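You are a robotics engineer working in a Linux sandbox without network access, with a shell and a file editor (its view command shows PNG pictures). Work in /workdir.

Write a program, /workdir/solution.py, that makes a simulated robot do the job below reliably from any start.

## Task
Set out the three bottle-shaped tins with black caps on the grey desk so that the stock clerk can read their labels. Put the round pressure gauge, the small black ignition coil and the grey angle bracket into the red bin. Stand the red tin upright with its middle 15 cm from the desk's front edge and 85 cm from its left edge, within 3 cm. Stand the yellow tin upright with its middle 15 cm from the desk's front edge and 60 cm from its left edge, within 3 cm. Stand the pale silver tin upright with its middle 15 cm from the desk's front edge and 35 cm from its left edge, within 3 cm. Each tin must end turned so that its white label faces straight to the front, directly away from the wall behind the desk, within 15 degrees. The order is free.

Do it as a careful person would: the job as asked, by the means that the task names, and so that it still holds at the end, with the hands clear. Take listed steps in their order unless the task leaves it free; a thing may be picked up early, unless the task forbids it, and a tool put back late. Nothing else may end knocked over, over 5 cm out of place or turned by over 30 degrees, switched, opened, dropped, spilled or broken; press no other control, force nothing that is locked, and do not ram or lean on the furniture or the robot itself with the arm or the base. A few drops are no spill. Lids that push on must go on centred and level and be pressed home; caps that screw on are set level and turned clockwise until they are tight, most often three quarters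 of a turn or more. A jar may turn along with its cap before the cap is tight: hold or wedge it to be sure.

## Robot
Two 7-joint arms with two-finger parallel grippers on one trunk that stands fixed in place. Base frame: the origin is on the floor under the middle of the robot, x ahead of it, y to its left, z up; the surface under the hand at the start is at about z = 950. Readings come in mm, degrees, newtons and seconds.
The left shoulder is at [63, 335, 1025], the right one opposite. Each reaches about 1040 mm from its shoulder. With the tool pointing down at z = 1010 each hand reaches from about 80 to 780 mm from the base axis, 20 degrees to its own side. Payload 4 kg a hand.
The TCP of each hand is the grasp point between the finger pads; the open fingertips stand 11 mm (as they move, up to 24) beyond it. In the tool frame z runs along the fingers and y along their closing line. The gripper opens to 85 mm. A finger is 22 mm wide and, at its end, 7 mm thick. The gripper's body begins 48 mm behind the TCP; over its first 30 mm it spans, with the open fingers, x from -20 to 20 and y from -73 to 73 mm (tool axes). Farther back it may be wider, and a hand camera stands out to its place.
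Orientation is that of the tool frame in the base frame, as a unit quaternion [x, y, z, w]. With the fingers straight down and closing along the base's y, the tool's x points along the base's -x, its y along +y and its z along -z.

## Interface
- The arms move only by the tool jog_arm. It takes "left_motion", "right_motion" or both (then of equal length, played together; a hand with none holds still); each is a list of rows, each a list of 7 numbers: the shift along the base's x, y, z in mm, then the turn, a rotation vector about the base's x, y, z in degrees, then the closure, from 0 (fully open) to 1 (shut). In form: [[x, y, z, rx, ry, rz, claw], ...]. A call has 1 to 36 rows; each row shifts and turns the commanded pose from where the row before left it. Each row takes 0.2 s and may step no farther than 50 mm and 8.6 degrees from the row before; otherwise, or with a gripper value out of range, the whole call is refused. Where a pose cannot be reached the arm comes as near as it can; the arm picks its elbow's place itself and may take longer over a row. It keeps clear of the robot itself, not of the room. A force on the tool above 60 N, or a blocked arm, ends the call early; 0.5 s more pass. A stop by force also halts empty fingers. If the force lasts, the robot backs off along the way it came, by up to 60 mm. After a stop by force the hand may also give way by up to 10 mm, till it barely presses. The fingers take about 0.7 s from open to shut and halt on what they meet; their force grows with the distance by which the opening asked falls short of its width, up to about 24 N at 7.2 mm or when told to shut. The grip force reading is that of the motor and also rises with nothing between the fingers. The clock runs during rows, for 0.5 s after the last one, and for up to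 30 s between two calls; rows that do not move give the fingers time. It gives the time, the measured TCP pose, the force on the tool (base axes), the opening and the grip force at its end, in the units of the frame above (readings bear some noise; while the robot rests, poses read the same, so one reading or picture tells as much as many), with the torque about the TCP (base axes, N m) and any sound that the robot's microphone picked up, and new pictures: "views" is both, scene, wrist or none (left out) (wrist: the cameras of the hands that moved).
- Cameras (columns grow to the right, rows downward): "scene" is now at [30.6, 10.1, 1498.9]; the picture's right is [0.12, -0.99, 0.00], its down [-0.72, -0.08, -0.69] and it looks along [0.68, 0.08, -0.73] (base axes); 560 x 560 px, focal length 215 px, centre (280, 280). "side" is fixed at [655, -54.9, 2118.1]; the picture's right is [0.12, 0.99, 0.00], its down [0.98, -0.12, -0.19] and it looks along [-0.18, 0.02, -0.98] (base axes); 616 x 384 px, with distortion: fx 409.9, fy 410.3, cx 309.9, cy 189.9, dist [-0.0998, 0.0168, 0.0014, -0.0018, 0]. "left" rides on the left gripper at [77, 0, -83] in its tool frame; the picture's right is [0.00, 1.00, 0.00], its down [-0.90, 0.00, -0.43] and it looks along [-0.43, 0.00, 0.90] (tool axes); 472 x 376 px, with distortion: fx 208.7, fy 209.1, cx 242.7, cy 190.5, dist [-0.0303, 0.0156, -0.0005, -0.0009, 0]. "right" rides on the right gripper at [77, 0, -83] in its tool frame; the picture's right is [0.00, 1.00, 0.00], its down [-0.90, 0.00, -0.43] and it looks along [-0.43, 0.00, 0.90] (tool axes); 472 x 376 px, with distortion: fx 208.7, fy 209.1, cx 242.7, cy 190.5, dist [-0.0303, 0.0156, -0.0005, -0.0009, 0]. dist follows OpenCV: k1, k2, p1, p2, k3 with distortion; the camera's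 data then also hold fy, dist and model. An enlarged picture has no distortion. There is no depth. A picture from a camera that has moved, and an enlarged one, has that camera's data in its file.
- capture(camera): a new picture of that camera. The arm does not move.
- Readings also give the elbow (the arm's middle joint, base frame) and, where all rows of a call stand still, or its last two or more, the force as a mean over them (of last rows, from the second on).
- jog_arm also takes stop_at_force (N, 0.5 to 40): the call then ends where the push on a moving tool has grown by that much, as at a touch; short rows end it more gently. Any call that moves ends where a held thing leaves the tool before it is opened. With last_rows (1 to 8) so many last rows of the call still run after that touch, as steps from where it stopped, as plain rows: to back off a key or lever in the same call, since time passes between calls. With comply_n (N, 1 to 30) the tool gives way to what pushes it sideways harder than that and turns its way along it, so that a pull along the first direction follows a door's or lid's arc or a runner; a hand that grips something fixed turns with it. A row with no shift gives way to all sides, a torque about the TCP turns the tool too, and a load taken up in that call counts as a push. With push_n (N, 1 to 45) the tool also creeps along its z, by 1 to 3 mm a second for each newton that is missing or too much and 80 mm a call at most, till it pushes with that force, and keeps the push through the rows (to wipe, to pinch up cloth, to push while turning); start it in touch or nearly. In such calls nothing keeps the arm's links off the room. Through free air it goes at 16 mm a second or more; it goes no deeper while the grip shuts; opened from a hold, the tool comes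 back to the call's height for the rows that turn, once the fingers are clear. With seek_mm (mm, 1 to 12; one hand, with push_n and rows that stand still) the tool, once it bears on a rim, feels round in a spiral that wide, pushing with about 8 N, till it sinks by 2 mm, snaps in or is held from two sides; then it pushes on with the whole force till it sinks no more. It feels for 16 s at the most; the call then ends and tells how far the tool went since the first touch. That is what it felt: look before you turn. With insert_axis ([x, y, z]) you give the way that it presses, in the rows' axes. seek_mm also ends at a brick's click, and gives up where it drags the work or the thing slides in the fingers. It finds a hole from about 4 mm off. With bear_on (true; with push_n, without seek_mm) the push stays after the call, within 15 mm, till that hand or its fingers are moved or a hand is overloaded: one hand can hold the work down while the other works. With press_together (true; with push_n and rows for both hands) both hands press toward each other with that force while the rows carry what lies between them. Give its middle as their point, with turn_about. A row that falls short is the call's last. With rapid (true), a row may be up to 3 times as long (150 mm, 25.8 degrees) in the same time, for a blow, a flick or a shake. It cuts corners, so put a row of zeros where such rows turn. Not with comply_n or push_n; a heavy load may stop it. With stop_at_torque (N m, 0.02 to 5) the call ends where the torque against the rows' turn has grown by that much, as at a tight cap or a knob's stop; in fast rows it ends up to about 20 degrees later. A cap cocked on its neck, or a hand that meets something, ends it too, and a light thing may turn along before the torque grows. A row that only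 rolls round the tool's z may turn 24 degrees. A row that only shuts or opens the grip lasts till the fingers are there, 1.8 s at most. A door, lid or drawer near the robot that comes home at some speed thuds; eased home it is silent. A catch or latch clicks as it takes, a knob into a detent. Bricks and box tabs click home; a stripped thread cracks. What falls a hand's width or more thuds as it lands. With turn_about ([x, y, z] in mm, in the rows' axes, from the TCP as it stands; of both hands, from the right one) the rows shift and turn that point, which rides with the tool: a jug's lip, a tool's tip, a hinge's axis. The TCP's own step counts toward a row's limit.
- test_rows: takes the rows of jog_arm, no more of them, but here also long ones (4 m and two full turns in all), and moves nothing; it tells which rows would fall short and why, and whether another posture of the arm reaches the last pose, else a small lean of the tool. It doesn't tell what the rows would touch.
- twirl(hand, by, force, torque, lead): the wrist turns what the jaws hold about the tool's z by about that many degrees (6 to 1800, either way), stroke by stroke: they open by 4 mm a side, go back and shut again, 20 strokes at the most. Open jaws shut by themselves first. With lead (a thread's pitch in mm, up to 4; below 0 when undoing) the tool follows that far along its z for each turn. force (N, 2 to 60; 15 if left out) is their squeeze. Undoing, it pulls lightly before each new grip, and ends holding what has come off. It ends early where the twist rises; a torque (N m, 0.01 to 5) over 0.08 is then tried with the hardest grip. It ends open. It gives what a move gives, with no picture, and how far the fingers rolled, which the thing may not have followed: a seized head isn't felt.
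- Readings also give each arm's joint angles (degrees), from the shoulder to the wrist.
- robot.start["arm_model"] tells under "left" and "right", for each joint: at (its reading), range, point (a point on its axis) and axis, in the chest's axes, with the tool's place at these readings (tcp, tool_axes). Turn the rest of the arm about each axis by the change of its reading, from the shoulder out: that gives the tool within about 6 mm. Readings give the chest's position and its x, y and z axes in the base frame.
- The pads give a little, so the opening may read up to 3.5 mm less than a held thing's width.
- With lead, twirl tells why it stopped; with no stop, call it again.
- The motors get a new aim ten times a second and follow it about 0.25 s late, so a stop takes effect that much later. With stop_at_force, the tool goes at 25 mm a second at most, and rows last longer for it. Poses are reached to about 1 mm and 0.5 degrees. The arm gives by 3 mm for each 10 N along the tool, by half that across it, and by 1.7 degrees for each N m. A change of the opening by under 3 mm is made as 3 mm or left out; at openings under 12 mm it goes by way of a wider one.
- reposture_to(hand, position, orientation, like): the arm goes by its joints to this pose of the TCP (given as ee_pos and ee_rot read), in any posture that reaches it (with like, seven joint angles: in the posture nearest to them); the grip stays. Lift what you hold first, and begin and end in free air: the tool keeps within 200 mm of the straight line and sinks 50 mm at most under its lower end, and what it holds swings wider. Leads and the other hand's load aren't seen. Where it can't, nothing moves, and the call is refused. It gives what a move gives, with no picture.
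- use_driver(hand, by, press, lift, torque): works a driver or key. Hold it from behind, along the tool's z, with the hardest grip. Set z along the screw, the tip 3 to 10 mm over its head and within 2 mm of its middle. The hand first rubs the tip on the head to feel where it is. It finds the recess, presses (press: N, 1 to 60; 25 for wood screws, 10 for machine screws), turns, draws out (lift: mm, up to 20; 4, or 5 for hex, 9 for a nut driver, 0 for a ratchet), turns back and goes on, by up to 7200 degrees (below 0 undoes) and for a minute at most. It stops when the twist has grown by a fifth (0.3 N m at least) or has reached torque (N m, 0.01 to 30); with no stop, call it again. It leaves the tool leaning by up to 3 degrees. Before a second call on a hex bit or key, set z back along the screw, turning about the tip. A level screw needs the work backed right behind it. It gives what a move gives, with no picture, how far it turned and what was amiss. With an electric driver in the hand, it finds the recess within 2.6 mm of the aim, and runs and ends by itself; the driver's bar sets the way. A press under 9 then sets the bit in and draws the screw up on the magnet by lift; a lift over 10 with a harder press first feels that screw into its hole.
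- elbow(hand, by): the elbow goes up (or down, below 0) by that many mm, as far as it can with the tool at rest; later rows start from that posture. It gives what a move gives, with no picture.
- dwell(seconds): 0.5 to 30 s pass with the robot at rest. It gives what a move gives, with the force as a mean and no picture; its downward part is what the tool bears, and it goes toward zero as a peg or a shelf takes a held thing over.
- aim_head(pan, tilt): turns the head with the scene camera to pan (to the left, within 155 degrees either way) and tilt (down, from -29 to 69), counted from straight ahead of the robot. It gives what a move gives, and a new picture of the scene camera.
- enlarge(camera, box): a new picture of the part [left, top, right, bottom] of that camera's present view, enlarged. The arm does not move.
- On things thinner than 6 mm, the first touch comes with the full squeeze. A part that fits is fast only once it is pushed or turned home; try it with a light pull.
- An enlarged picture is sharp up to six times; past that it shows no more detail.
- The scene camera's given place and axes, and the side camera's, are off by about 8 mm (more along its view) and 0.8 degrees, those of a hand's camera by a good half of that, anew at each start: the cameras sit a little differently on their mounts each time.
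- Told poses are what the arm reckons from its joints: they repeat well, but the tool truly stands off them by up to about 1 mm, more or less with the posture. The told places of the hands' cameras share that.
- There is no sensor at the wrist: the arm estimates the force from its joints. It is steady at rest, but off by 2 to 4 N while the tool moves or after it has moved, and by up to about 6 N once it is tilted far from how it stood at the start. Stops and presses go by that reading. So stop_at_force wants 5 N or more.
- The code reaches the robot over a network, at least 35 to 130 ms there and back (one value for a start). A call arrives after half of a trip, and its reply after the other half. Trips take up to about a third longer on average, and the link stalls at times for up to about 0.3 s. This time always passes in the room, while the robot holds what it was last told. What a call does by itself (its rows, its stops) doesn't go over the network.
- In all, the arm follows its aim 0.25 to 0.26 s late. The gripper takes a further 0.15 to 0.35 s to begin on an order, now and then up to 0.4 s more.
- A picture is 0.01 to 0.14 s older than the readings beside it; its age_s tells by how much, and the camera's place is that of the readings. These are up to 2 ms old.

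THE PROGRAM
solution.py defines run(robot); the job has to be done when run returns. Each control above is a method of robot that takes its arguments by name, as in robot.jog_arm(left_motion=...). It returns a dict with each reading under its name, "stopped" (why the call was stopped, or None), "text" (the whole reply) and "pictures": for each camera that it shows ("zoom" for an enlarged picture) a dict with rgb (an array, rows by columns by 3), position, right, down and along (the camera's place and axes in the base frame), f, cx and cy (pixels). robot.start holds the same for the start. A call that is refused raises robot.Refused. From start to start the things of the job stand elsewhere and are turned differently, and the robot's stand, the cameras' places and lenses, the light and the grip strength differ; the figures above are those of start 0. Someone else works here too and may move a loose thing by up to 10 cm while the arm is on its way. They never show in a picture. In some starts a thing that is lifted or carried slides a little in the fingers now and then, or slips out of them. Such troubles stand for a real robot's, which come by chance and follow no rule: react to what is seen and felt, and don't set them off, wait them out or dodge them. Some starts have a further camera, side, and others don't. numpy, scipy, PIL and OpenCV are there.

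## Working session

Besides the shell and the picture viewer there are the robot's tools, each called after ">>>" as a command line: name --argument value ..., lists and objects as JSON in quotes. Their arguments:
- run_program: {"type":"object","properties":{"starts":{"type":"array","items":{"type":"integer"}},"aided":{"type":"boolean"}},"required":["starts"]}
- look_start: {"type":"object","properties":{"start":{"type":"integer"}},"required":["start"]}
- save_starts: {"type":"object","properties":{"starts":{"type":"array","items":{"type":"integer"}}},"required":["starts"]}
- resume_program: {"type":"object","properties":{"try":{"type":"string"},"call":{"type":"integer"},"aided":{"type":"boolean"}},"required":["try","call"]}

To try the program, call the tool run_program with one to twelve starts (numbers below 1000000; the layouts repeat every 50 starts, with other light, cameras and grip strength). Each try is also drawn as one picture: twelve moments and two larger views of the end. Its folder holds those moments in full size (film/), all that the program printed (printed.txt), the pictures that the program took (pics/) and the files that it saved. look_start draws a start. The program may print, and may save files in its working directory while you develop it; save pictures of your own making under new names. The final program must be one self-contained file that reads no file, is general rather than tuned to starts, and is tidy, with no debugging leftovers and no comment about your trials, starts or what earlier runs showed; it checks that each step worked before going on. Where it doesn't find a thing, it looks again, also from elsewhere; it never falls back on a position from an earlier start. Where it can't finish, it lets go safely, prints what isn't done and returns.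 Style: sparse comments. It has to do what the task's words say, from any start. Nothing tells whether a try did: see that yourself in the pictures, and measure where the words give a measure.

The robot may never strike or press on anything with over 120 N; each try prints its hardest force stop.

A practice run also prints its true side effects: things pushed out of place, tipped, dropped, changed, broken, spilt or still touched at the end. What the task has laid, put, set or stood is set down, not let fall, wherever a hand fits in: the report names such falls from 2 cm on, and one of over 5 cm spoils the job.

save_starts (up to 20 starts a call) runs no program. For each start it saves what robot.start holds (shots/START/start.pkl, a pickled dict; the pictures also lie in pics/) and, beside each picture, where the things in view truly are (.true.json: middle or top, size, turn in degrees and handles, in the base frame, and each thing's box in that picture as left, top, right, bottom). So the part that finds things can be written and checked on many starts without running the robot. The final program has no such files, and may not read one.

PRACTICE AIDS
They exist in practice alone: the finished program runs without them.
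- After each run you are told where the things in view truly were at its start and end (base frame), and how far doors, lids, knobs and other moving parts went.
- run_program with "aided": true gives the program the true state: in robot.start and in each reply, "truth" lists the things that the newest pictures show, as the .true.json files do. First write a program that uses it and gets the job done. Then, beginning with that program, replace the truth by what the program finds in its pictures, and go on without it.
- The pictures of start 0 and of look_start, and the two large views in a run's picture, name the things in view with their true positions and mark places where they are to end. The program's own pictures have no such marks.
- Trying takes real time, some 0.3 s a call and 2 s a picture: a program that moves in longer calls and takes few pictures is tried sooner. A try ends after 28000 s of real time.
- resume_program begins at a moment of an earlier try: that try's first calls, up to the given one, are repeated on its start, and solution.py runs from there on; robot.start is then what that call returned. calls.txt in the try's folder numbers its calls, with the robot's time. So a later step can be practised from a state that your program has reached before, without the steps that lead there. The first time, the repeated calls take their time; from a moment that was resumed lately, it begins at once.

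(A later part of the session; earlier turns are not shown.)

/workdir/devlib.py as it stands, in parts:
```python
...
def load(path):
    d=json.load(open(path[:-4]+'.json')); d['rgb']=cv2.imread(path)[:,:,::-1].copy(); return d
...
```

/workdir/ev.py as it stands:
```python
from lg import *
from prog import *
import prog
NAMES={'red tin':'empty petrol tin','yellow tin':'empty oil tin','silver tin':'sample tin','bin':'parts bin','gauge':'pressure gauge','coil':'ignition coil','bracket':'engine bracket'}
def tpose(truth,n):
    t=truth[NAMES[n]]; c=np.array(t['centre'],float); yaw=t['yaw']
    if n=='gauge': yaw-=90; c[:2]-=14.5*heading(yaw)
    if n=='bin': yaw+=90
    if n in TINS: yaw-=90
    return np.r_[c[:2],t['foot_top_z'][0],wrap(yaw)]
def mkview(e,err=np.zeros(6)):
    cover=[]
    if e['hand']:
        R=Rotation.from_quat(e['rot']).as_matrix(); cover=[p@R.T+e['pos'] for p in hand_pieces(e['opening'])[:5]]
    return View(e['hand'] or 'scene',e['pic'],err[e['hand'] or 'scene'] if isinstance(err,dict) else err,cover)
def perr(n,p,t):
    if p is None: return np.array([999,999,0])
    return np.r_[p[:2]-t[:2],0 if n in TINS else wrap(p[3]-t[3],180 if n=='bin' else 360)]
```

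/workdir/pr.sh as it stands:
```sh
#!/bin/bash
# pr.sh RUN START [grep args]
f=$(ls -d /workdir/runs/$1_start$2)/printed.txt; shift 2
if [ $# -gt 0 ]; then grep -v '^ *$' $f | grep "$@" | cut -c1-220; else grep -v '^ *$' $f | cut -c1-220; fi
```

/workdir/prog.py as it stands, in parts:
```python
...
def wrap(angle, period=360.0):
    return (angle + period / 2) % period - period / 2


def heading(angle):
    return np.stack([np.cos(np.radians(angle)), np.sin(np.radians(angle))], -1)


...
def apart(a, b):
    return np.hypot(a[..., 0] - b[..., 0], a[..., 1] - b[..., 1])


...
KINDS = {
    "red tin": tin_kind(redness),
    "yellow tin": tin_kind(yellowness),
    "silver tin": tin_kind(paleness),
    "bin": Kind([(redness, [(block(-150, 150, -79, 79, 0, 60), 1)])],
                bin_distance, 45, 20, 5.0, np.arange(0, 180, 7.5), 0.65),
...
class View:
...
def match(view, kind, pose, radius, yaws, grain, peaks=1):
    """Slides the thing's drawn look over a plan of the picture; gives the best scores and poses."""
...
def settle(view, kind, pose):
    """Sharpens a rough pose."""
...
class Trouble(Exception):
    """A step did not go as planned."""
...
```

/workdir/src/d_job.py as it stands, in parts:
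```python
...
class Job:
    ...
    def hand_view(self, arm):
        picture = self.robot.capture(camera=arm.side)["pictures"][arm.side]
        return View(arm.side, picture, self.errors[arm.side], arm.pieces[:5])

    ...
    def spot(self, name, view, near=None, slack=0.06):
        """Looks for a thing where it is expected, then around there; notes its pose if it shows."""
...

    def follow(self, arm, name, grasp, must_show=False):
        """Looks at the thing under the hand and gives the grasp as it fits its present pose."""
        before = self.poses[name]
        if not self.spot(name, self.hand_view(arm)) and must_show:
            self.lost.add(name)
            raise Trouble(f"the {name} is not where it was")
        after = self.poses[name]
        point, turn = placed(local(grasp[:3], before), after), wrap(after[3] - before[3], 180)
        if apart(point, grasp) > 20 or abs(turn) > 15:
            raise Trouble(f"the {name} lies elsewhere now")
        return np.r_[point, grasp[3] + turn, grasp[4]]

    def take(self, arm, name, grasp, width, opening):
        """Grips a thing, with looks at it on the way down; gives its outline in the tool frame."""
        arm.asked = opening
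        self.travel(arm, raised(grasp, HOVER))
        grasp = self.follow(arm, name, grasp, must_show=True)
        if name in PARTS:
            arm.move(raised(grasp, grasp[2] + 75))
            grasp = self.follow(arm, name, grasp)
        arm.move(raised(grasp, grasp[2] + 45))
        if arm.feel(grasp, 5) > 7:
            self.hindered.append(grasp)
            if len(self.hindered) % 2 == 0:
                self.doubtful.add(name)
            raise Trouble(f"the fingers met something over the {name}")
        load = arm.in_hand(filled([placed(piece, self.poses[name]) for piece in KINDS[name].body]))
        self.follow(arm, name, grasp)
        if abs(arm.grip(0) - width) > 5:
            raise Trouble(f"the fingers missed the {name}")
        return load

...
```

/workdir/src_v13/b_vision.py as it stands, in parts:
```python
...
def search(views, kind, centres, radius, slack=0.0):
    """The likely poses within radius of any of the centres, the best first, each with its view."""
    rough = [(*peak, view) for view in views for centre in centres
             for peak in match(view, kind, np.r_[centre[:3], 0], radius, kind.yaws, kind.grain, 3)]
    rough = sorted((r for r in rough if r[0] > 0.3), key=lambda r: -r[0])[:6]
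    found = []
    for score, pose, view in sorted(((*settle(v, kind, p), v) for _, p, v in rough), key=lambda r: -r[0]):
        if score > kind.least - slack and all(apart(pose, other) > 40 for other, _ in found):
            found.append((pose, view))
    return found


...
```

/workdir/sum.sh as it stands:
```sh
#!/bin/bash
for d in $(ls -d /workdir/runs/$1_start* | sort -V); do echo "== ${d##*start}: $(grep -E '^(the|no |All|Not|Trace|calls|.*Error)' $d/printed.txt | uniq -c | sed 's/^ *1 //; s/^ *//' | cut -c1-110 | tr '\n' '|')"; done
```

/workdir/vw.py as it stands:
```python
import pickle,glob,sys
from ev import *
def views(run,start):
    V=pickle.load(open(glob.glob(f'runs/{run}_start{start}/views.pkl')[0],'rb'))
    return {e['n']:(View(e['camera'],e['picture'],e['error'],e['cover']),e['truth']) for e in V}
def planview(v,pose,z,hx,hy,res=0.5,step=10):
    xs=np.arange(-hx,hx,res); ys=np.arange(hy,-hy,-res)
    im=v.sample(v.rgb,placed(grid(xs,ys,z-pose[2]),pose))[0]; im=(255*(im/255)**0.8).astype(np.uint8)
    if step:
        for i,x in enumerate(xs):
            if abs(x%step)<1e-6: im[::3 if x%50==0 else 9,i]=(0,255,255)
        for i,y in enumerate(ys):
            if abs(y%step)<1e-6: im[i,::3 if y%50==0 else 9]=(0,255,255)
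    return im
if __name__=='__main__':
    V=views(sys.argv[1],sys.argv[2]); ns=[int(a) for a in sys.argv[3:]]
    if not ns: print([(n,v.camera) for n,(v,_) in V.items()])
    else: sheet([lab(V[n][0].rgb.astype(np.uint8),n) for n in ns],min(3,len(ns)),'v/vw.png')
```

>>> run_program --starts '[9,50,51,52,53,54,55,56,57,58,59,60]' --aided true

```text
start 9: the program ran to its end; ended at 493 s after 260 calls; force stops 0; side effects: none; picture: runs/016_start9/film.png
truly, at the start (base frame, mm): pressure gauge middle [397.0, -180.0, 963.0], turned -104.0 degrees; parts bin middle [551.0, -350.0, 980.0], turned 87.0 degrees; ignition coil middle [356.0, -509.0, 966.0], turned 149.0 degrees; engine bracket middle [487.0, -36.0, 965.0], turned 73.0 degrees; empty petrol tin middle [645.0, -86.0, 1036.0], turned -168.0 degrees; grey desk top [600.0, -110.0, 950.0], turned -90.0 degrees; empty oil tin middle [645.0, 58.0, 1036.0], turned -101.0 degrees; sample tin middle [607.0, 221.0, 1036.0], turned 159.0 degrees; sample tin cap middle [607.0, 221.0, 1116.0], turned 159.0 degrees; empty oil tin cap middle [645.0, 58.0, 1116.0], turned -101.0 degrees; empty petrol tin cap middle [645.0, -86.0, 1116.0], turned -168.0 degrees; end cover middle [512.0, -533.0, 962.0], turned -114.0 degrees
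truly, at the end (base frame, mm): pressure gauge middle [552.0, -342.0, 967.0], turned -152.0 degrees; parts bin middle [551.0, -350.0, 980.0], turned 87.0 degrees; ignition coil middle [641.0, -356.0, 970.0], turned 27.0 degrees; engine bracket middle [462.0, -357.0, 969.0], turned 58.0 degrees; empty petrol tin middle [399.0, -154.0, 1036.0], turned -88.0 degrees; grey desk top [600.0, -110.0, 950.0], turned -90.0 degrees; empty oil tin middle [399.0, 95.0, 1036.0], turned -89.0 degrees; sample tin middle [402.0, 345.0, 1036.0], turned -90.0 degrees; sample tin cap middle [402.0, 345.0, 1116.0], turned -90.0 degrees; end cover middle [512.0, -533.0, 962.0], turned -114.0 degrees; seal box middle [441.0, -695.0, 980.0], turned -71.0 degrees; empty petrol tin cap middle [399.0, -154.0, 1116.0], turned -88.0 degrees; empty oil tin cap middle [399.0, 95.0, 1116.0], turned -89.0 degrees

start 50: the program ran to its end; ended at 447 s after 231 calls; force stops 0; side effects: none; picture: runs/016_start50/film.png
truly, at the start (base frame, mm): pressure gauge middle [397.0, -253.0, 963.0], turned 125.0 degrees; parts bin middle [682.0, -380.0, 980.0], turned 0.0 degrees; ignition coil middle [400.0, -396.0, 966.0], turned -12.0 degrees; engine bracket middle [362.0, -71.0, 965.0], turned 180.0 degrees; empty petrol tin middle [648.0, -108.0, 1036.0], turned 85.0 degrees; empty oil tin middle [637.0, 71.0, 1036.0], turned 8.0 degrees; sample tin middle [641.0, 243.0, 1036.0], turned 123.0 degrees; empty oil tin cap middle [637.0, 71.0, 1116.0], turned 8.0 degrees; sample tin cap middle [641.0, 243.0, 1116.0], turned 123.0 degrees; empty petrol tin cap middle [648.0, -108.0, 1116.0], turned 85.0 degrees
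truly, at the end (base frame, mm): pressure gauge middle [673.0, -363.0, 967.0], turned -118.0 degrees; parts bin middle [682.0, -380.0, 980.0], turned 0.0 degrees; ignition coil middle [684.0, -283.0, 970.0], turned -90.0 degrees; engine bracket middle [695.0, -462.0, 969.0], turned 150.0 degrees; empty petrol tin middle [450.0, -155.0, 1036.0], turned -86.0 degrees; grey desk top [650.0, -110.0, 950.0], turned -90.0 degrees; empty oil tin middle [450.0, 96.0, 1036.0], turned -85.0 degrees; sample tin middle [453.0, 346.0, 1036.0], turned -86.0 degrees; sample tin cap middle [453.0, 346.0, 1116.0], turned -86.0 degrees; end cover middle [534.0, -533.0, 962.0], turned -114.0 degrees; seal box middle [462.0, -695.0, 980.0], turned -71.0 degrees; empty petrol tin cap middle [450.0, -155.0, 1116.0], turned -86.0 degrees; empty oil tin cap middle [450.0, 96.0, 1116.0], turned -85.0 degrees

start 51: the program ran to its end; ended at 512 s after 271 calls; force stops 0; side effects: none; picture: runs/016_start51/film.png
truly, at the start (base frame, mm): pressure gauge middle [326.0, -157.0, 963.0], turned -169.0 degrees; parts bin middle [643.0, -380.0, 980.0], turned 0.0 degrees; ignition coil middle [294.0, -403.0, 966.0], turned 34.0 degrees; engine bracket middle [415.0, 53.0, 965.0], turned -13.0 degrees; empty petrol tin middle [616.0, -140.0, 1036.0], turned -10.0 degrees; grey desk top [600.0, -110.0, 950.0], turned -90.0 degrees; empty oil tin middle [592.0, 35.0, 1036.0], turned 56.0 degrees; sample tin middle [635.0, 225.0, 1036.0], turned 84.0 degrees; empty oil tin cap middle [592.0, 35.0, 1116.0], turned 56.0 degrees; sample tin cap middle [635.0, 225.0, 1116.0], turned 84.0 degrees; empty petrol tin cap middle [616.0, -140.0, 1116.0], turned -10.0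 degrees
truly, at the end (base frame, mm): pressure gauge middle [636.0, -368.0, 967.0], turned -118.0 degrees; parts bin middle [643.0, -380.0, 980.0], turned 0.0 degrees; ignition coil middle [645.0, -290.0, 970.0], turned -89.0 degrees; engine bracket middle [635.0, -469.0, 969.0], turned 30.0 degrees; empty petrol tin middle [402.0, -160.0, 1036.0], turned -88.0 degrees; grey desk top [600.0, -110.0, 950.0], turned -90.0 degrees; empty oil tin middle [404.0, 93.0, 1036.0], turned -87.0 degrees; sample tin middle [401.0, 344.0, 1036.0], turned -87.0 degrees; sample tin cap middle [401.0, 344.0, 1116.0], turned -87.0 degrees; end cover middle [496.0, -533.0, 962.0], turned -114.0 degrees; seal box middle [424.0, -695.0, 980.0], turned -71.0 degrees; empty petrol tin cap middle [402.0, -160.0, 1116.0], turned -88.0 degrees; empty oil tin cap middle [404.0, 93.0, 1116.0], turned -87.0 degrees

start 52: the program ran to its end; ended at 401 s after 196 calls; force stops 0; side effects: none; picture: runs/016_start52/film.png
truly, at the start (base frame, mm): pressure gauge middle [392.0, -245.0, 963.0], turned 98.0 degrees; parts bin middle [574.0, -330.0, 980.0], turned 0.0 degrees; ignition coil middle [334.0, -352.0, 966.0], turned -159.0 degrees; engine bracket middle [388.0, -91.0, 965.0], turned -136.0 degrees; empty petrol tin middle [556.0, -89.0, 1036.0], turned 135.0 degrees; grey desk top [650.0, -60.0, 950.0], turned -90.0 degrees; empty oil tin middle [536.0, 99.0, 1036.0], turned -151.0 degrees; sample tin middle [505.0, 302.0, 1036.0], turned -46.0 degrees; empty oil tin cap middle [536.0, 99.0, 1116.0], turned -151.0 degrees; sample tin cap middle [505.0, 302.0, 1116.0], turned -46.0 degrees; empty petrol tin cap middle [556.0, -89.0, 1116.0],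 turned 135.0 degrees; end cover middle [426.0, -483.0, 962.0], turned -114.0 degrees; seal box middle [354.0, -645.0, 980.0], turned -71.0 degrees; pump body middle [761.0, 215.0, 1035.0], turned -97.0 degrees
truly, at the end (base frame, mm): pressure gauge middle [569.0, -336.0, 967.0], turned -60.0 degrees; parts bin middle [574.0, -330.0, 980.0], turned 0.0 degrees; ignition coil middle [577.0, -238.0, 970.0], turned 90.0 degrees; engine bracket middle [591.0, -420.0, 969.0], turned 151.0 degrees; empty petrol tin middle [451.0, -103.0, 1036.0], turned -84.0 degrees; grey desk top [650.0, -60.0, 950.0], turned -90.0 degrees; empty oil tin middle [451.0, 147.0, 1036.0], turned -88.0 degrees; sample tin middle [450.0, 398.0, 1036.0], turned -88.0 degrees; sample tin cap middle [450.0, 398.0, 1116.0], turned -88.0 degrees; end cover middle [426.0, -483.0, 962.0], turned -114.0 degrees; seal box middle [354.0, -645.0, 980.0], turned -71.0 degrees; empty oil tin cap middle [451.0, 147.0, 1116.0], turned -88.0 degrees; pliers middle [561.0, -677.0, 958.0], turned -91.0 degrees; empty petrol tin cap middle [451.0, -103.0, 1116.0], turned -84.0 degrees; rucksack middle [707.0, 548.0, 1169.0], turned -80.0 degrees

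start 53: the program ran to its end; ended at 497 s after 256 calls; force stops 0; side effects: none; picture: runs/016_start53/film.png
truly, at the start (base frame, mm): pressure gauge middle [358.0, -439.0, 963.0], turned 13.0 degrees; parts bin middle [662.0, -380.0, 980.0], turned 0.0 degrees; ignition coil middle [388.0, -278.0, 966.0], turned -86.0 degrees; engine bracket middle [436.0, 21.0, 965.0], turned 79.0 degrees; empty petrol tin middle [639.0, -77.0, 1036.0], turned 109.0 degrees; grey desk top [650.0, -110.0, 950.0], turned -90.0 degrees; empty oil tin middle [594.0, 78.0, 1036.0], turned -96.0 degrees; sample tin middle [596.0, 214.0, 1036.0], turned 81.0 degrees; empty oil tin cap middle [594.0, 78.0, 1116.0], turned -96.0 degrees; sample tin cap middle [596.0, 214.0, 1116.0], turned 81.0 degrees; empty petrol tin cap middle [639.0, -77.0, 1116.0], turned 109.0 degrees
truly, at the end (base frame, mm): pressure gauge middle [680.0, -383.0, 967.0], turned 61.0 degrees; parts bin middle [662.0, -380.0, 980.0], turned 0.0 degrees; ignition coil middle [662.0, -281.0, 970.0], turned -90.0 degrees; engine bracket middle [639.0, -463.0, 969.0], turned 0.0 degrees; empty petrol tin middle [451.0, -152.0, 1036.0], turned -91.0 degrees; grey desk top [650.0, -110.0, 950.0], turned -90.0 degrees; empty oil tin middle [452.0, 98.0, 1036.0], turned -89.0 degrees; sample tin middle [452.0, 347.0, 1036.0], turned -88.0 degrees; sample tin cap middle [452.0, 347.0, 1116.0], turned -88.0 degrees; end cover middle [514.0, -533.0, 962.0], turned -114.0 degrees; seal box middle [443.0, -695.0, 980.0], turned -71.0 degrees; empty petrol tin cap middle [451.0, -152.0, 1116.0], turned -91.0 degrees; empty oil tin cap middle [452.0, 98.0, 1116.0], turned -89.0 degrees

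start 54: the program ran to its end; ended at 381 s after 184 calls; force stops 0; side effects: none; picture: runs/016_start54/film.png
truly, at the start (base frame, mm): pressure gauge middle [336.0, -233.0, 963.0], turned -155.0 degrees; parts bin middle [546.0, -330.0, 980.0], turned 0.0 degrees; ignition coil middle [280.0, -344.0, 966.0], turned 147.0 degrees; engine bracket middle [369.0, 197.0, 965.0], turned -28.0 degrees; empty petrol tin middle [516.0, -77.0, 1036.0], turned -132.0 degrees; grey desk top [600.0, -60.0, 950.0], turned -90.0 degrees; empty oil tin middle [549.0, 94.0, 1036.0], turned -90.0 degrees; sample tin middle [543.0, 217.0, 1036.0], turned 113.0 degrees; empty oil tin cap middle [549.0, 94.0, 1116.0], turned -90.0 degrees; sample tin cap middle [543.0, 217.0, 1116.0], turned 113.0 degrees; empty petrol tin cap middle [516.0, -77.0, 1116.0], turned -132.0 degrees; end cover middle [398.0, -483.0, 962.0], turned -114.0 degrees; pump body middle [734.0, 215.0, 1035.0], turned -97.0 degrees; seal box middle [739.0, -9.0, 980.0], turned -104.0 degrees
truly, at the end (base frame, mm): pressure gauge middle [553.0, -324.0, 967.0], turned 119.0 degrees; parts bin middle [546.0, -330.0, 980.0], turned 0.0 degrees; ignition coil middle [547.0, -238.0, 970.0], turned 90.0 degrees; engine bracket middle [533.0, -418.0, 969.0], turned 30.0 degrees; empty petrol tin middle [402.0, -106.0, 1036.0], turned -88.0 degrees; grey desk top [600.0, -60.0, 950.0], turned -90.0 degrees; empty oil tin middle [403.0, 143.0, 1036.0], turned -91.0 degrees; sample tin middle [401.0, 392.0, 1036.0], turned -90.0 degrees; sample tin cap middle [401.0, 392.0, 1116.0], turned -90.0 degrees; end cover middle [398.0, -483.0, 962.0], turned -114.0 degrees; seal box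 middle [327.0, -645.0, 980.0], turned -71.0 degrees; empty oil tin cap middle [403.0, 143.0, 1116.0], turned -91.0 degrees; pliers middle [533.0, -677.0, 958.0], turned -91.0 degrees; rucksack middle [679.0, 548.0, 1169.0], turned -80.0 degrees; empty petrol tin cap middle [402.0, -106.0, 1116.0], turned -88.0 degrees

start 55: the program ran to its end; ended at 515 s after 270 calls; force stops 0; side effects: none; picture: runs/016_start55/film.png
truly, at the start (base frame, mm): pressure gauge middle [412.0, -119.0, 963.0], turned 173.0 degrees; parts bin middle [620.0, -303.0, 980.0], turned 0.0 degrees; ignition coil middle [432.0, -326.0, 966.0], turned 71.0 degrees; engine bracket middle [393.0, 154.0, 965.0], turned -68.0 degrees; empty petrol tin middle [589.0, 2.0, 1036.0], turned 135.0 degrees; grey desk top [650.0, -110.0, 950.0], turned -90.0 degrees; empty oil tin middle [567.0, 185.0, 1036.0], turned -103.0 degrees; sample tin middle [596.0, 321.0, 1036.0], turned -147.0 degrees; empty oil tin cap middle [567.0, 185.0, 1116.0], turned -103.0 degrees; empty petrol tin cap middle [589.0, 2.0, 1116.0], turned 135.0 degrees; sample tin cap middle [596.0, 321.0, 1116.0], turned -147.0 degrees; end cover middle [472.0, -456.0, 962.0], turned -114.0 degrees
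truly, at the end (base frame, mm): pressure gauge middle [612.0, -291.0, 967.0], turned -119.0 degrees; parts bin middle [620.0, -303.0, 980.0], turned 0.0 degrees; ignition coil middle [618.0, -212.0, 970.0], turned 7.0 degrees; engine bracket middle [635.0, -389.0, 969.0], turned 150.0 degrees; empty petrol tin middle [451.0, -157.0, 1036.0], turned -91.0 degrees; grey desk top [650.0, -110.0, 950.0], turned -90.0 degrees; empty oil tin middle [452.0, 93.0, 1036.0], turned -90.0 degrees; sample tin middle [452.0, 344.0, 1036.0], turned -87.0 degrees; sample tin cap middle [452.0, 344.0, 1116.0], turned -87.0 degrees; seal box middle [401.0, -618.0, 980.0], turned -71.0 degrees; end cover middle [472.0, -456.0, 962.0], turned -114.0 degrees; empty petrol tin cap middle [451.0, -157.0, 1116.0], turned -91.0 degrees; pliers middle [607.0, -650.0, 958.0], turned -91.0 degrees; empty oil tin cap middle [452.0, 93.0, 1116.0], turned -90.0 degrees

start 56: the program ran to its end; ended at 437 s after 223 calls; force stops 0; side effects: none; picture: runs/016_start56/film.png
truly, at the start (base frame, mm): pressure gauge middle [411.0, 7.0, 963.0], turned 163.0 degrees; parts bin middle [620.0, -280.0, 980.0], turned 0.0 degrees; ignition coil middle [346.0, -354.0, 966.0], turned -49.0 degrees; engine bracket middle [469.0, 165.0, 965.0], turned -109.0 degrees; empty petrol tin middle [629.0, 14.0, 1036.0], turned 32.0 degrees; grey desk top [650.0, -60.0, 950.0], turned -90.0 degrees; empty oil tin middle [618.0, 155.0, 1036.0], turned 4.0 degrees; sample tin middle [569.0, 310.0, 1036.0], turned -70.0 degrees; empty oil tin cap middle [618.0, 155.0, 1116.0], turned 4.0 degrees; sample tin cap middle [569.0, 310.0, 1116.0], turned -70.0 degrees; empty petrol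 tin cap middle [629.0, 14.0, 1116.0], turned 32.0 degrees; end cover middle [472.0, -433.0, 962.0], turned -114.0 degrees
truly, at the end (base frame, mm): pressure gauge middle [634.0, -273.0, 967.0], turned 121.0 degrees; parts bin middle [620.0, -280.0, 980.0], turned 0.0 degrees; ignition coil middle [621.0, -190.0, 970.0], turned -89.0 degrees; engine bracket middle [633.0, -369.0, 969.0], turned 150.0 degrees; empty petrol tin middle [451.0, -105.0, 1036.0], turned -87.0 degrees; grey desk top [650.0, -60.0, 950.0], turned -90.0 degrees; empty oil tin middle [451.0, 144.0, 1036.0], turned -92.0 degrees; sample tin middle [451.0, 394.0, 1036.0], turned -91.0 degrees; sample tin cap middle [451.0, 394.0, 1116.0], turned -91.0 degrees; seal box middle [401.0, -594.0, 980.0], turned -71.0 degrees; end cover middle [472.0, -433.0, 962.0], turned -114.0 degrees; empty oil tin cap middle [451.0, 144.0, 1116.0], turned -92.0 degrees; pliers middle [607.0, -627.0, 958.0], turned -91.0 degrees; empty petrol tin cap middle [451.0, -105.0, 1116.0], turned -87.0 degrees

start 57: the program ran to its end; ended at 492 s after 258 calls; force stops 0; side effects: none; picture: runs/016_start57/film.png
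truly, at the start (base frame, mm): pressure gauge middle [348.0, -144.0, 963.0], turned 103.0 degrees; parts bin middle [645.0, -380.0, 980.0], turned 0.0 degrees; ignition coil middle [344.0, -538.0, 966.0], turned -43.0 degrees; engine bracket middle [450.0, 137.0, 965.0], turned 175.0 degrees; empty petrol tin middle [599.0, -108.0, 1036.0], turned 47.0 degrees; empty oil tin middle [617.0, 38.0, 1036.0], turned -16.0 degrees; sample tin middle [622.0, 209.0, 1036.0], turned 22.0 degrees; empty oil tin cap middle [617.0, 38.0, 1116.0], turned -16.0 degrees; empty petrol tin cap middle [599.0, -108.0, 1116.0], turned 47.0 degrees; sample tin cap middle [622.0, 209.0, 1116.0], turned 22.0 degrees; end cover middle [497.0, -533.0, 962.0], turned -114.0 degrees
truly, at the end (base frame, mm): pressure gauge middle [633.0, -386.0, 967.0], turned -57.0 degrees; parts bin middle [645.0, -380.0, 980.0], turned 0.0 degrees; ignition coil middle [644.0, -289.0, 970.0], turned -90.0 degrees; engine bracket middle [667.0, -461.0, 969.0], turned -180.0 degrees; empty petrol tin middle [450.0, -151.0, 1036.0], turned -87.0 degrees; grey desk top [650.0, -110.0, 950.0], turned -90.0 degrees; empty oil tin middle [451.0, 99.0, 1036.0], turned -92.0 degrees; sample tin middle [453.0, 348.0, 1036.0], turned -92.0 degrees; sample tin cap middle [453.0, 348.0, 1116.0], turned -92.0 degrees; end cover middle [497.0, -533.0, 962.0], turned -114.0 degrees; seal box middle [426.0, -695.0, 980.0], turned -71.0 degrees; empty petrol tin cap middle [450.0, -151.0, 1116.0], turned -87.0 degrees; empty oil tin cap middle [451.0, 99.0, 1116.0], turned -92.0 degrees

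start 58: the program ran to its end; ended at 472 s after 248 calls; force stops 0; side effects: none; picture: runs/016_start58/film.png
truly, at the start (base frame, mm): pressure gauge middle [481.0, -240.0, 963.0], turned -154.0 degrees; parts bin middle [638.0, -380.0, 980.0], turned 0.0 degrees; ignition coil middle [323.0, -518.0, 966.0], turned 25.0 degrees; engine bracket middle [476.0, -96.0, 965.0], turned -104.0 degrees; empty petrol tin middle [604.0, -101.0, 1036.0], turned 42.0 degrees; empty oil tin middle [557.0, 58.0, 1036.0], turned 107.0 degrees; sample tin middle [560.0, 292.0, 1036.0], turned -164.0 degrees; empty oil tin cap middle [557.0, 58.0, 1116.0], turned 107.0 degrees; empty petrol tin cap middle [604.0, -101.0, 1116.0], turned 42.0 degrees; sample tin cap middle [560.0, 292.0, 1116.0], turned -164.0 degrees; end cover middle [490.0, -533.0, 962.0], turned -114.0 degrees; pump body middle [825.0, 165.0, 1035.0], turned -97.0 degrees; seal box middle [830.0, -59.0, 980.0], turned -104.0 degrees
truly, at the end (base frame, mm): pressure gauge middle [652.0, -372.0, 967.0], turned 102.0 degrees; parts bin middle [638.0, -380.0, 980.0], turned 0.0 degrees; ignition coil middle [641.0, -289.0, 970.0], turned 89.0 degrees; engine bracket middle [654.0, -455.0, 969.0], turned -150.0 degrees; empty petrol tin middle [403.0, -157.0, 1036.0], turned -88.0 degrees; grey desk top [600.0, -110.0, 950.0], turned -90.0 degrees; empty oil tin middle [401.0, 94.0, 1036.0], turned -93.0 degrees; sample tin middle [403.0, 345.0, 1036.0], turned -91.0 degrees; sample tin cap middle [403.0, 345.0, 1116.0], turned -91.0 degrees; end cover middle [490.0, -533.0, 962.0], turned -114.0 degrees; seal box middle [418.0, -695.0, 980.0], turned -71.0 degrees; empty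 petrol tin cap middle [403.0, -157.0, 1116.0], turned -88.0 degrees; empty oil tin cap middle [401.0, 94.0, 1116.0], turned -93.0 degrees; pliers middle [624.0, -727.0, 958.0], turned -91.0 degrees

start 59: the program ran to its end; ended at 467 s after 235 calls; force stops 0; side effects: none; picture: runs/016_start59/film.png
truly, at the start (base frame, mm): pressure gauge middle [397.0, -180.0, 963.0], turned -104.0 degrees; parts bin middle [551.0, -350.0, 980.0], turned 87.0 degrees; ignition coil middle [357.0, -509.0, 966.0], turned 149.0 degrees; engine bracket middle [487.0, -36.0, 965.0], turned 73.0 degrees; empty petrol tin middle [645.0, -86.0, 1036.0], turned -168.0 degrees; grey desk top [600.0, -110.0, 950.0], turned -90.0 degrees; empty oil tin middle [645.0, 58.0, 1036.0], turned -101.0 degrees; sample tin middle [607.0, 221.0, 1036.0], turned 159.0 degrees; empty oil tin cap middle [645.0, 58.0, 1116.0], turned -101.0 degrees; sample tin cap middle [607.0, 221.0, 1116.0], turned 159.0 degrees; empty petrol tin cap middle [645.0, -86.0, 1116.0], turned -168.0 degrees; end cover middle [512.0, -533.0, 962.0], turned -114.0 degrees; pump body middle [848.0, 165.0, 1035.0], turned -97.0 degrees; seal box middle [853.0, -59.0, 980.0], turned -104.0 degrees
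truly, at the end (base frame, mm): pressure gauge middle [545.0, -344.0, 967.0], turned -131.0 degrees; parts bin middle [551.0, -350.0, 980.0], turned 87.0 degrees; ignition coil middle [634.0, -353.0, 970.0], turned 26.0 degrees; engine bracket middle [465.0, -332.0, 969.0], turned -64.0 degrees; empty petrol tin middle [401.0, -151.0, 1036.0], turned -87.0 degrees; grey desk top [600.0, -110.0, 950.0], turned -90.0 degrees; empty oil tin middle [399.0, 97.0, 1036.0], turned -88.0 degrees; sample tin middle [402.0, 348.0, 1036.0], turned -90.0 degrees; sample tin cap middle [402.0, 348.0, 1116.0], turned -90.0 degrees; end cover middle [512.0, -533.0, 962.0], turned -114.0 degrees; seal box middle [441.0, -695.0, 980.0], turned -71.0 degrees; empty petrol tin cap middle [401.0, -151.0, 1116.0], turned -87.0 degrees; empty oil tin cap middle [399.0, 97.0, 1116.0], turned -88.0 degrees

start 60: the program ran to its end; ended at 445 s after 221 calls; force stops 0; side effects: none; picture: runs/016_start60/film.png
truly, at the start (base frame, mm): pressure gauge middle [345.0, -68.0, 963.0], turned -129.0 degrees; parts bin middle [570.0, -247.0, 980.0], turned 0.0 degrees; ignition coil middle [296.0, -280.0, 966.0], turned 127.0 degrees; engine bracket middle [388.0, 91.0, 965.0], turned -157.0 degrees; empty petrol tin middle [594.0, 61.0, 1036.0], turned 57.0 degrees; grey desk top [600.0, -60.0, 950.0], turned -90.0 degrees; empty oil tin middle [550.0, 213.0, 1036.0], turned -10.0 degrees; sample tin middle [556.0, 386.0, 1036.0], turned -167.0 degrees; empty oil tin cap middle [550.0, 213.0, 1116.0], turned -10.0 degrees; empty petrol tin cap middle [594.0, 61.0, 1116.0], turned 57.0 degrees; end cover middle [422.0, -400.0, 962.0], turned -114.0 degrees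; sample tin cap middle [556.0, 386.0, 1116.0], turned -167.0 degrees; seal box middle [771.0, -299.0, 980.0], turned -93.0 degrees; silencer middle [785.0, -97.0, 977.0], turned -83.0 degrees; seal box middle [351.0, -562.0, 980.0], turned -71.0 degrees
truly, at the end (base frame, mm): pressure gauge middle [580.0, -252.0, 967.0], turned 122.0 degrees; parts bin middle [570.0, -247.0, 980.0], turned 0.0 degrees; ignition coil middle [571.0, -157.0, 970.0], turned 90.0 degrees; engine bracket middle [594.0, -341.0, 969.0], turned -180.0 degrees; empty petrol tin middle [400.0, -105.0, 1036.0], turned -88.0 degrees; grey desk top [600.0, -60.0, 950.0], turned -90.0 degrees; empty oil tin middle [402.0, 147.0, 1036.0], turned -93.0 degrees; sample tin middle [401.0, 396.0, 1036.0], turned -90.0 degrees; sample tin cap middle [401.0, 396.0, 1116.0], turned -90.0 degrees; seal box middle [351.0, -562.0, 980.0], turned -71.0 degrees; end cover middle [422.0, -400.0, 962.0], turned -114.0 degrees; empty oil tin cap middle [402.0, 147.0, 1116.0], turned -93.0 degrees; pliers middle [557.0, -594.0, 958.0], turned -91.0 degrees; empty petrol tin cap middle [400.0, -105.0, 1116.0], turned -88.0 degrees; rucksack middle [703.0, 631.0, 1169.0], turned -80.0 degrees
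```

```bash
cd /workdir; ./sum.sh 016; grep -h "left the tool" runs/016_start*/printed.txt | cut -c1-120; for s in 9 50 51 52 53 54 55 56 57 58 59 60; do echo -n "$s: "; ./pr.sh 016 $s -E "^spot" | awk '{n=$2; if($3=="tin"){n=$2"tin";cam=$4;ok=$5;sc=$6}else{cam=$3;ok=$4;sc=$5}; gsub(/[\[\],]/,"",sc); k=n"/"(cam=="scene"?"s":"h"); if(ok=="True"){if(!(k in m)||sc<m[k])m[k]=sc}else f[k]++} END{for(k in m)printf "%s %s%s  ",k,m[k],(k in f)?"(F"f[k]")":""; print ""}'; done
```

```text
== 9: the fingers missed the gauge|the gauge lies elsewhere now|All done.|calls 260 time 492.7 cpu 62|
== 50: All done.|calls 231 time 446.6 cpu 64|
== 51: All done.|calls 271 time 511.4 cpu 60|
== 52: All done.|calls 196 time 401.1 cpu 65|
== 53: the gauge lies elsewhere now|All done.|calls 256 time 496.2 cpu 67|
== 54: the coil lies elsewhere now|All done.|calls 184 time 380.5 cpu 66|
== 55: 2 the coil lies elsewhere now|the fingers met something over the coil|the coil lies elsewhere now|the fingers met something over the coil|All done.|calls 270 time 514.6 cpu 65|
== 56: All done.|calls 223 time 437.1 cpu 64|
== 57: All done.|calls 258 time 491.3 cpu 60|
== 58: the coil slipped out of the fingers|All done.|calls 248 time 472.2 cpu 66|
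== 59: All done.|calls 235 time 466.5 cpu 62|
== 60: All done.|calls 221 time 445.1 cpu 65|
   #79 t194 right 21rows [ 414.  -451.7 1012.1] op 31.9 j [-24  12  -6 100   1  68  68] row 7 (right hand): the held thi
9: silvertin/s 0.93  bin/s 0.69  silvertin/h 0.69  bin/h 0.74  bracket/h 0.73  yellowtin/s 0.86  redtin/s 0.85  yellowtin/h 0.85  redtin/h 0.93  coil/h 0.68  gauge/h 0.73(F1)  
50: silvertin/s 0.92  bin/s 0.76  silvertin/h 0.75  bin/h 0.72  bracket/h 0.76  yellowtin/s 0.86  redtin/s 0.84  yellowtin/h 0.88  redtin/h 0.94  coil/h 0.71  gauge/h 0.75  
51: silvertin/s 0.89  bin/s 0.69  silvertin/h 0.78  bin/h 0.7  bracket/h 0.71  yellowtin/s 0.84  redtin/s 0.81  yellowtin/h 0.84  redtin/h 0.81  coil/h 0.65  gauge/h 0.75  
52: silvertin/s 0.93  bin/s 0.77  silvertin/h 0.7  bin/h 0.69  bracket/h 0.83  yellowtin/s 0.86  redtin/s 0.74  yellowtin/h 0.91  redtin/h 0.64  coil/h 0.66  gauge/h 0.73  
53: silvertin/s 0.91  bin/s 0.73  silvertin/h 0.77  bin/h 0.75  bracket/h 0.81  yellowtin/s 0.85  redtin/s 0.77  yellowtin/h 0.83  redtin/h 0.95  coil/h 0.68  gauge/h 0.78  
54: silvertin/s 0.67  bin/s 0.73  silvertin/h 0.94  bin/h 0.7  bracket/h 0.73  yellowtin/s 0.82  redtin/s 0.71  yellowtin/h 0.83  redtin/h 0.89  coil/h 0.72  gauge/h 0.83  
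55: silvertin/s 0.91  bin/s 0.76  silvertin/h 0.89  bin/h 0.7  bracket/h 0.73  yellowtin/s 0.89  redtin/s 0.64  yellowtin/h 0.86  redtin/h 0.68  coil/h 0.67  gauge/h 0.76  
56: silvertin/s 0.93  bin/s 0.77  silvertin/h 0.65  bin/h 0.71  bracket/h 0.75  yellowtin/s 0.83  redtin/s 0.71  yellowtin/h 0.82  redtin/h 0.73  coil/h 0.77  gauge/h 0.78  
57: silvertin/s 0.87  bin/s 0.75  silvertin/h 0.73  bin/h 0.73  bracket/h 0.73  yellowtin/s 0.82  redtin/s 0.73  yellowtin/h 0.88  redtin/h 0.86  coil/h 0.68  gauge/h 0.76  
58: silvertin/s 0.92  bin/s 0.75  silvertin/h 0.66  bin/h 0.71  bracket/h 0.86  yellowtin/s 0.82  redtin/s 0.84  yellowtin/h 0.85  redtin/h 0.91  coil/h 0.63  gauge/h 0.82  
59: silvertin/s 0.92  bin/s 0.69  silvertin/h 0.63  bin/h 0.76  bracket/h 0.75  yellowtin/s 0.9  redtin/s 0.89  yellowtin/h 0.9  redtin/h 0.95  coil/h 0.68  gauge/h 0.78  
60: silvertin/s 0.92  bin/s 0.76  silvertin/h 0.68  bin/h 0.7  bracket/h 0.76  yellowtin/s 0.86  redtin/s 0.7  yellowtin/h 0.93  redtin/h 0.68  coil/h 0.72  gauge/h 0.81  
```

```bash
cd /workdir; ./pr.sh 016 55 | grep -n "" | sed -n '58,135p' | cut -c1-160
```

```text
58:   #69 t178 right 12rows [ 583.3 -289.1 1220.7] op 85.3 j [ -3  32 -21  31  13 113  67]   
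59:   #71 t181 right 12rows [ 539.9 -304.3 1220.1] op 85.3 j [-12  29 -37  39  19 114 135]   
60:   #72 repose right [ 538.6 -304.4 1219.9] [  0  26  -8  40   4 112 143] 
61:   #74 t186 right 12rows [ 434.5 -326.6 1199.9] op 85.3 j [  3   9   3  68   0 103  71]   
62:spot#75 coil right True [0.75, 0.48] [ 431.5 -326.   950.    70.5] ERR [-0.5 -0.   0.  -0.5]
63:   #76 t189 right 5rows [ 431.7 -326.  1049.8] op 85.3 j [ 2  9  2 96 -1 75 71]   
64:spot#77 coil right True [0.73, 0.52] [ 474.6 -335.   950.    64. ] ERR [-8.4  5.   0.   6. ]
65:the coil lies elsewhere now
66:   #78 t191 right 3rows [ 431.4 -325.9 1090.3] op 85.3 j [ 2  8  2 90  0 82 70]   
67:   #79 t193 right 4rows [ 431.1 -325.5 1200. ] op 85.3 j [  2   9   2  69   0 103  70]   
68:   #80 t196 right 15rows [ 484.9 -340.1 1200.1] op 85.3 j [  8  16  15  59  -5 105 -20]   
69:spot#81 coil right True [0.67] [ 488.7 -337.1  950.   233. ] ERR [ -8.3   5.9   0.  178. ]
70:   #82 t198 right 5rows [ 480.4 -331.2 1043.6] op 85.3 j [ 13  16  18  89  -5  76 -31]   
71:spot#83 coil right True [0.74] [ 499.2 -344.6  950.    55.3] ERR [ 2.2 -1.6  0.   0.3]
72:the coil lies elsewhere now
73:   #84 t200 right 3rows [ 479.8 -331.4 1083.6] op 85.3 j [ 13  15  18  83  -4  83 -31]   
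74:   #85 t201 right 4rows [ 479.9 -330.8 1200.6] op 85.3 j [ 12  16  19  60  -5 105 -31]   
75:   #86 t205 right 13rows [ 499.  -344.9 1199.5] op 72.5 j [  18   20   34   56  -12  107 -113]   
76:   #87 repose right [ 499.4 -344.6 1199.6] [   4   19   11   56   -4  106 -120] 
77:spot#88 coil right True [0.72] [ 497.1 -345.5  950.    56. ] ERR [ 0.1 -2.5  0.   1. ]
78:   #89 t209 right 5rows [ 496.7 -345.7 1049.8] op 72.5 j [   6   18   11   84   -3   78 -119]   
79:spot#90 coil right True [0.71] [ 486.1 -339.5  950.   237.5] ERR [ -10.9    3.5    0.  -177.5]
80:   #91 t210 right 2rows [ 486.5 -339.4 1020.2] op 72.5 j [   6   18   10   90   -3   72 -117]   
81:   #92 t213 right 7rows g [ 486.1 -339.1  983.1] op 72.5 j [   6   19   10   95   -4   66 -117] row 7 (right hand): TOUCH  
82:the fingers met something over the coil
83:   #93 t214 right 3rows [ 485.7 -339.5 1023.1] op 72.5 j [   6   17   10   90   -3   72 -118]   
84:   #94 t216 right 6rows [ 485.5 -339.5 1200.1] op 72.5 j [   6   17   12   58   -4  105 -117]   
85:   #95 t217 right 4rows [ 485.5 -339.5 1200.1] op 85.3 j [   6   17   12   58   -4  105 -117]   
86:   #96 t220 right 13rows [ 477.7 -335.  1200.1] op 85.3 j [ -2  16  -2  59   0 105 -32]   
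87:spot#97 coil right True [0.75] [ 498.1 -343.5  950.    55.3] ERR [ 1.1 -0.5  0.   0.3]
88:the coil lies elsewhere now
89:   #98 t224 right 14rows [ 497.  -343.2 1200.3] op 72.5 j [   7   19   14   56   -4  106 -119]   
90:spot#99 coil right True [0.74] [ 497.2 -345.5  950.    54.6] ERR [ 0.2 -2.5  0.  -0.4]
91:   #100 t227 right 5rows [ 497.2 -345.8 1049.2] op 72.5 j [   7   18   14   84   -4   78 -119]   
92:spot#101 coil right True [0.71] [ 486.2 -339.5  950.   236.8] ERR [ -10.8    3.5    0.  -178.2]
93:   #102 t228 right 2rows [ 486.6 -338.9 1020.3] op 72.5 j [   8   18   13   91   -4   72 -117]   
94:   #103 t230 right 7rows g [ 486.  -339.8  982.5] op 72.5 j [   6   19   10   95   -4   66 -118] row 7 (right hand): TOUCH  
95:the fingers met something over the coil
96:   #104 t232 right 3rows [ 486.1 -340.1 1023.2] op 72.5 j [   6   17   11   90   -4   73 -117]   
97:   #105 t234 right 6rows [ 486.2 -340.2 1199.8] op 72.5 j [   6   17   12   58   -4  105 -118]   
98:   #106 t235 right 4rows [ 486.2 -340.1 1199.9] op 85.3 j [   6   17   12   58   -4  105 -118]   
99:   #107 t240 right 19rows [ 592.5 -302.2 1199.4] op 85.3 j [  0  34  -9  31   6 113  -2]   
100:spot#108 bin right True [0.78, 0.76] [ 621.8 -300.3  950.    90.1] ERR [1.8 2.7 0.  0.1]
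101:spot#109 gauge right True [0.82, 0.55] [ 622.  -297.5  954.   151.6] ERR [-2.7  0.5  0.   0.6]
102:   #110 t245 right 21rows [ 540.4 -350.  1219.8] op 85.3 j [   6   26   19   40   -9  113 -138]   
103:   #112 t248 right 12rows [ 585.1 -365.2 1220.1] op 85.3 j [ -2  32   4  31  -2 113 -70]   
104:   #114 t252 right 12rows [ 611.5 -326.4 1219.5] op 85.3 j [ -2  34  -7  27   5 111  -1]   
105:   #116 t254 right 12rows [ 584.3 -289.  1220. ] op 85.3 j [ -2  32 -18  31  11 113  68]   
106:   #118 t258 right 12rows [ 539.1 -304.3 1220.2] op 85.3 j [-10  28 -31  40  16 113 136]   
107:   #119 repose right [ 538.4 -303.7 1220. ] [  0  26  -9  40   4 112 142] 
108:   #121 t266 right 22rows [ 500.9 -341.7 1199.2] op 85.3 j [ 11  19  21  55  -7 106  -4]   
109:   #122 t267 right 5rows [ 500.2 -341.  1044.9] op 85.3 j [12 19 19 85 -6 77 -3]   
110:   #123 t270 right 11rows g [ 500.6 -341.   978.6] op 85.3 j [11 22 18 93 -7 66 -2]   
111:   #124 t272 right 4rows [ 500.7 -340.9  981.1] op 61.5 j [11 21 18 93 -7 66 -2]   
112:slot coil [ 627.8 -209.   985.2  -72.5    0. ] crowd [5.]
113:   #125 t276 right 14rows [ 627.4 -208.2 1053.4] op 61.5 j [ 23  40  27  50 -18  94 -62]   
114:spot#126 bin scene True [0.76] [ 623.6 -305.   950.    90. ] ERR [ 3.6 -2.   0.   0. ]
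115:   #127 t279 right 7rows g [ 627.8 -209.2 1007.8] op 61.5 j [ 24  41  27  57 -17  86 -61]   
116:   #128 t281 right 11rows g [ 628.5 -209.7  985.4] op 61.5 j [ 24  41  27  60 -17  82 -61] row 9 (right hand): TOUCH  
117:   #129 t283 right 4rows g [ 627.7 -209.6  985.5] op 61.5 j [ 24  41  27  60 -17  82 -61] row 4 (right hand): TOUCH  
118:   #130 t284 right 4rows [ 627.8 -209.6  985.5] op 61.5 j [ 24  41  27  60 -17  82 -61]   
119:   #131 t286 right 4rows [ 627.8 -209.7  985.6] op 76.0 j [ 24  41  26  61 -17  82 -61]   
120:   #132 t287 right 3rows [ 627.6 -209.8 1026.1] op 76.0 j [ 24  40  27  54 -17  88 -62]   
121:   #133 t289 right 6rows [ 627.7 -209.6 1199.3] op 76.0 j [ 19  36  26  29 -18 107 -66]   
122:   #134 t290 right 4rows [ 627.7 -209.6 1199.3] op 85.3 j [ 19  36  26  29 -18 107 -66]   
123:   #135 t293 right 11rows [ 592.3 -300.3 1200.1] op 85.3 j [  8  34  16  31 -10 113   5]   
124:spot#136 bin right True [0.75, 0.75] [ 621.8 -302.3  950.    90. ] ERR [1.8 0.7 0.  0. ]
125:spot#137 gauge right True [0.8] [ 621.1 -297.5  954.   150.7] ERR [-3.6  0.5  0.  -0.3]
126:   #138 t299 right 22rows [ 548.3 -223.8 1220.1] op 85.3 j [  27   30   40   38  -22  114 -132]   
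127:   #139 repose right [ 547.9 -224.2 1220.2] [  16   28   10   37   -6  113 -140] 
128:   #141 t304 right 12rows [ 592.8 -224.8 1219.8] op 85.3 j [ 11  33  -1  29   0 111 -72]   
129:   #143 t307 right 12rows [ 610.6 -182.  1220.3] op 85.3 j [ 12  34 -12  28   8 107  -2]   
130:   #145 t310 right 12rows [ 573.7 -152.  1219.9] op 85.3 j [ 13  34 -22  28  14 112  67]   
131:   #147 t314 right 12rows [ 533.3 -178.6 1220.1] op 85.3 j [  4  31 -38  37  21 113 135]   
132:   #148 repose right [ 535.  -177.9 1219.7] [ 13  29 -13  36   7 113 141] 
133:   #150 t320 right 21rows [ 405.6  113.8 1199.8] op 36.5 j [ 55  34   9  31  -6 107 -28]   
134:spot#151 bracket right True [0.92] [392.8 154.7 950.  292.5] ERR [-0.2  0.7  0.   0.5]
135:   #152 t322 right 5rows [ 409.6  116.2 1061.1] op 36.5 j [ 56  37  10  52  -6  92 -26]   
```

```bash
cd /workdir; cat > t19.py <<'E'
from vw import *
import re,os
from multiprocessing import Pool
def collect(d):
    out=[]
    if not os.path.exists(d+'/views.pkl'): return out
    ns={int(m) for m in re.findall(r'spot#(\d+) coil right',open(d+'/printed.txt').read())}
    for e in pickle.load(open(d+'/views.pkl','rb')):
        if e['n'] in ns and 'ignition coil' in e['truth']:
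            t=e['truth']['ignition coil']
            if abs(t['foot_top_z'][1]-t['foot_top_z'][0]-32)<1.5 and t['foot_top_z'][0] in (950,954):
                out.append((d,e))
    return out
if __name__=='__main__':
    ds=sorted(glob.glob('runs/010_start*')+glob.glob('runs/01[346]_start*'))
    data=[x for d in ds for x in collect(d)]
    print(len(data)); pickle.dump(data,open('coil_views.pkl','wb'))
E
python t19.py; nproc; cat > t20.py <<'E'
from vw import *
from multiprocessing import Pool
import sys
data=pickle.load(open('coil_views.pkl','rb'))
def one(i,kind=None):
    kind=kind or KINDS['coil']
    d,e=data[i]; v=View(e['camera'],e['picture'],e['error'],e['cover']); t=tpose(e['truth'],'coil')
    res=[]
    for flip in (0,180):
        p=t.copy()
        if flip: p[:2]+=12*heading(t[3]+90); p[3]+=180
        r=match(v,kind,p,9,p[3]+np.array([-6,0,6]),kind.grain)
        s,q=settle(v,kind,r[0][1]) if r else (0,p)
        res.append((s,q))
    return res[0][0],res[1][0],v.eye[2],t[2],*(res[0][1]-t)[[0,1,3]]
if __name__=='__main__':
    with Pool(4) as P: R=np.array(P.map(one,range(len(data))))
    np.save('coil_R.npy',R)
    for lo,hi in ((1000,1090),(1090,1200),(1200,1400)):
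      for z in (950,954):
        m=(R[:,2]>lo)&(R[:,2]<=hi)&(R[:,3]==z)&(R[:,0]>0.5)
        if m.any(): print(lo,z,m.sum(),'score',np.percentile(R[m,0],(0,10,50)).round(2),'margin',np.percentile(R[m,0]-R[m,1],(0,5,10,25,50)).round(3))
E
time python t20.py
```

```text
206
2
1000 950 39 score [0.62 0.63 0.68] margin [-0.023 -0.015 -0.007  0.007  0.03 ]
1090 950 43 score [0.69 0.7  0.74] margin [-0.014  0.009  0.026  0.035  0.054]
1200 950 51 score [0.71 0.73 0.75] margin [0.013 0.031 0.04  0.053 0.075]
1200 954 73 score [0.7  0.72 0.74] margin [0.027 0.049 0.054 0.064 0.085]
real	0m56.686s
user	1m51.443s
sys	0m0.455s
```

```bash
cd /workdir; python - <<'E'
p='src/b_vision.py'; s=open(p).read()
def rep(a,b,n=1):
    global s
    assert s.count(a)==n,(a,s.count(a))
    s=s.replace(a,b)
rep('''key=lambda r: -r[0])[:6]
''','''key=lambda r: -r[0])[:6]
    if rough and np.ptp(kind.yaws) > 180:
        _, pose, view = rough[0]
        half_turned = pose[3] + np.arange(168, 193, 6)
        rough += [(*peak, view) for peak in match(view, kind, pose, 18, half_turned, kind.grain)]
''')
open(p,'w').write(s)
p='src/d_job.py'; s=open(p).read()
rep('''        before = self.poses[name]
        if not self.spot(name, self.hand_view(arm)) and must_show:
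            self.lost.add(name)
            raise Trouble(f"the {name} is not where it was")
        after = self.poses[name]
''','''        before, view = self.poses[name], self.hand_view(arm)
        if not self.spot(name, view) and from_above:
            self.lost.add(name)
            raise Trouble(f"the {name} is not where it was")
        after = self.poses[name]
        if not from_above and apart(before, after) < 20 and abs(wrap(after[3] - before[3])) > 165:
            # From close by, a part's two ends are easily mistaken for each other.
            after = self.poses[name] = settle(view, KINDS[name], before)[1]
''')
rep("grasp, must_show=False):","grasp, from_above=False):")
rep("must_show=True","from_above=True")
open(p,'w').write(s)
E
./dev.sh; cat > t21.py <<'E'
from vw import *
from multiprocessing import Pool
data=pickle.load(open('coil_views.pkl','rb'))
def one(i):
    d,e=data[i]; v=View(e['camera'],e['picture'],e['error'],e['cover']); t=tpose(e['truth'],'coil')
    r=search([v],KINDS['coil'],[t+(3,-2,0,0)],20,0.06)
    return (v.eye[2],*(perr('coil',r[0][0],t) if r else (99,99,999)))
if __name__=='__main__':
    with Pool(2) as P: R=np.array(P.map(one,range(len(data))))
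    for lo,hi in ((1000,1090),(1090,1200),(1200,1400)):
        m=(R[:,0]>lo)&(R[:,0]<=hi); e=R[m]
        ok=np.abs(e[:,3])<20
        print(lo,m.sum(),'flip',(~ok&(e[:,3]<900)).sum(),'none',(e[:,3]>900).sum(),'err',np.percentile(np.hypot(e[ok,1],e[ok,2]),(50,90,100)).round(1))
E
python t21.py
```

```text
1000 39 flip 6 none 0 err [2.  4.1 6.2]
1090 43 flip 2 none 0 err [1.9 3.  9.8]
1200 124 flip 0 none 0 err [1.6 2.5 3.6]
```

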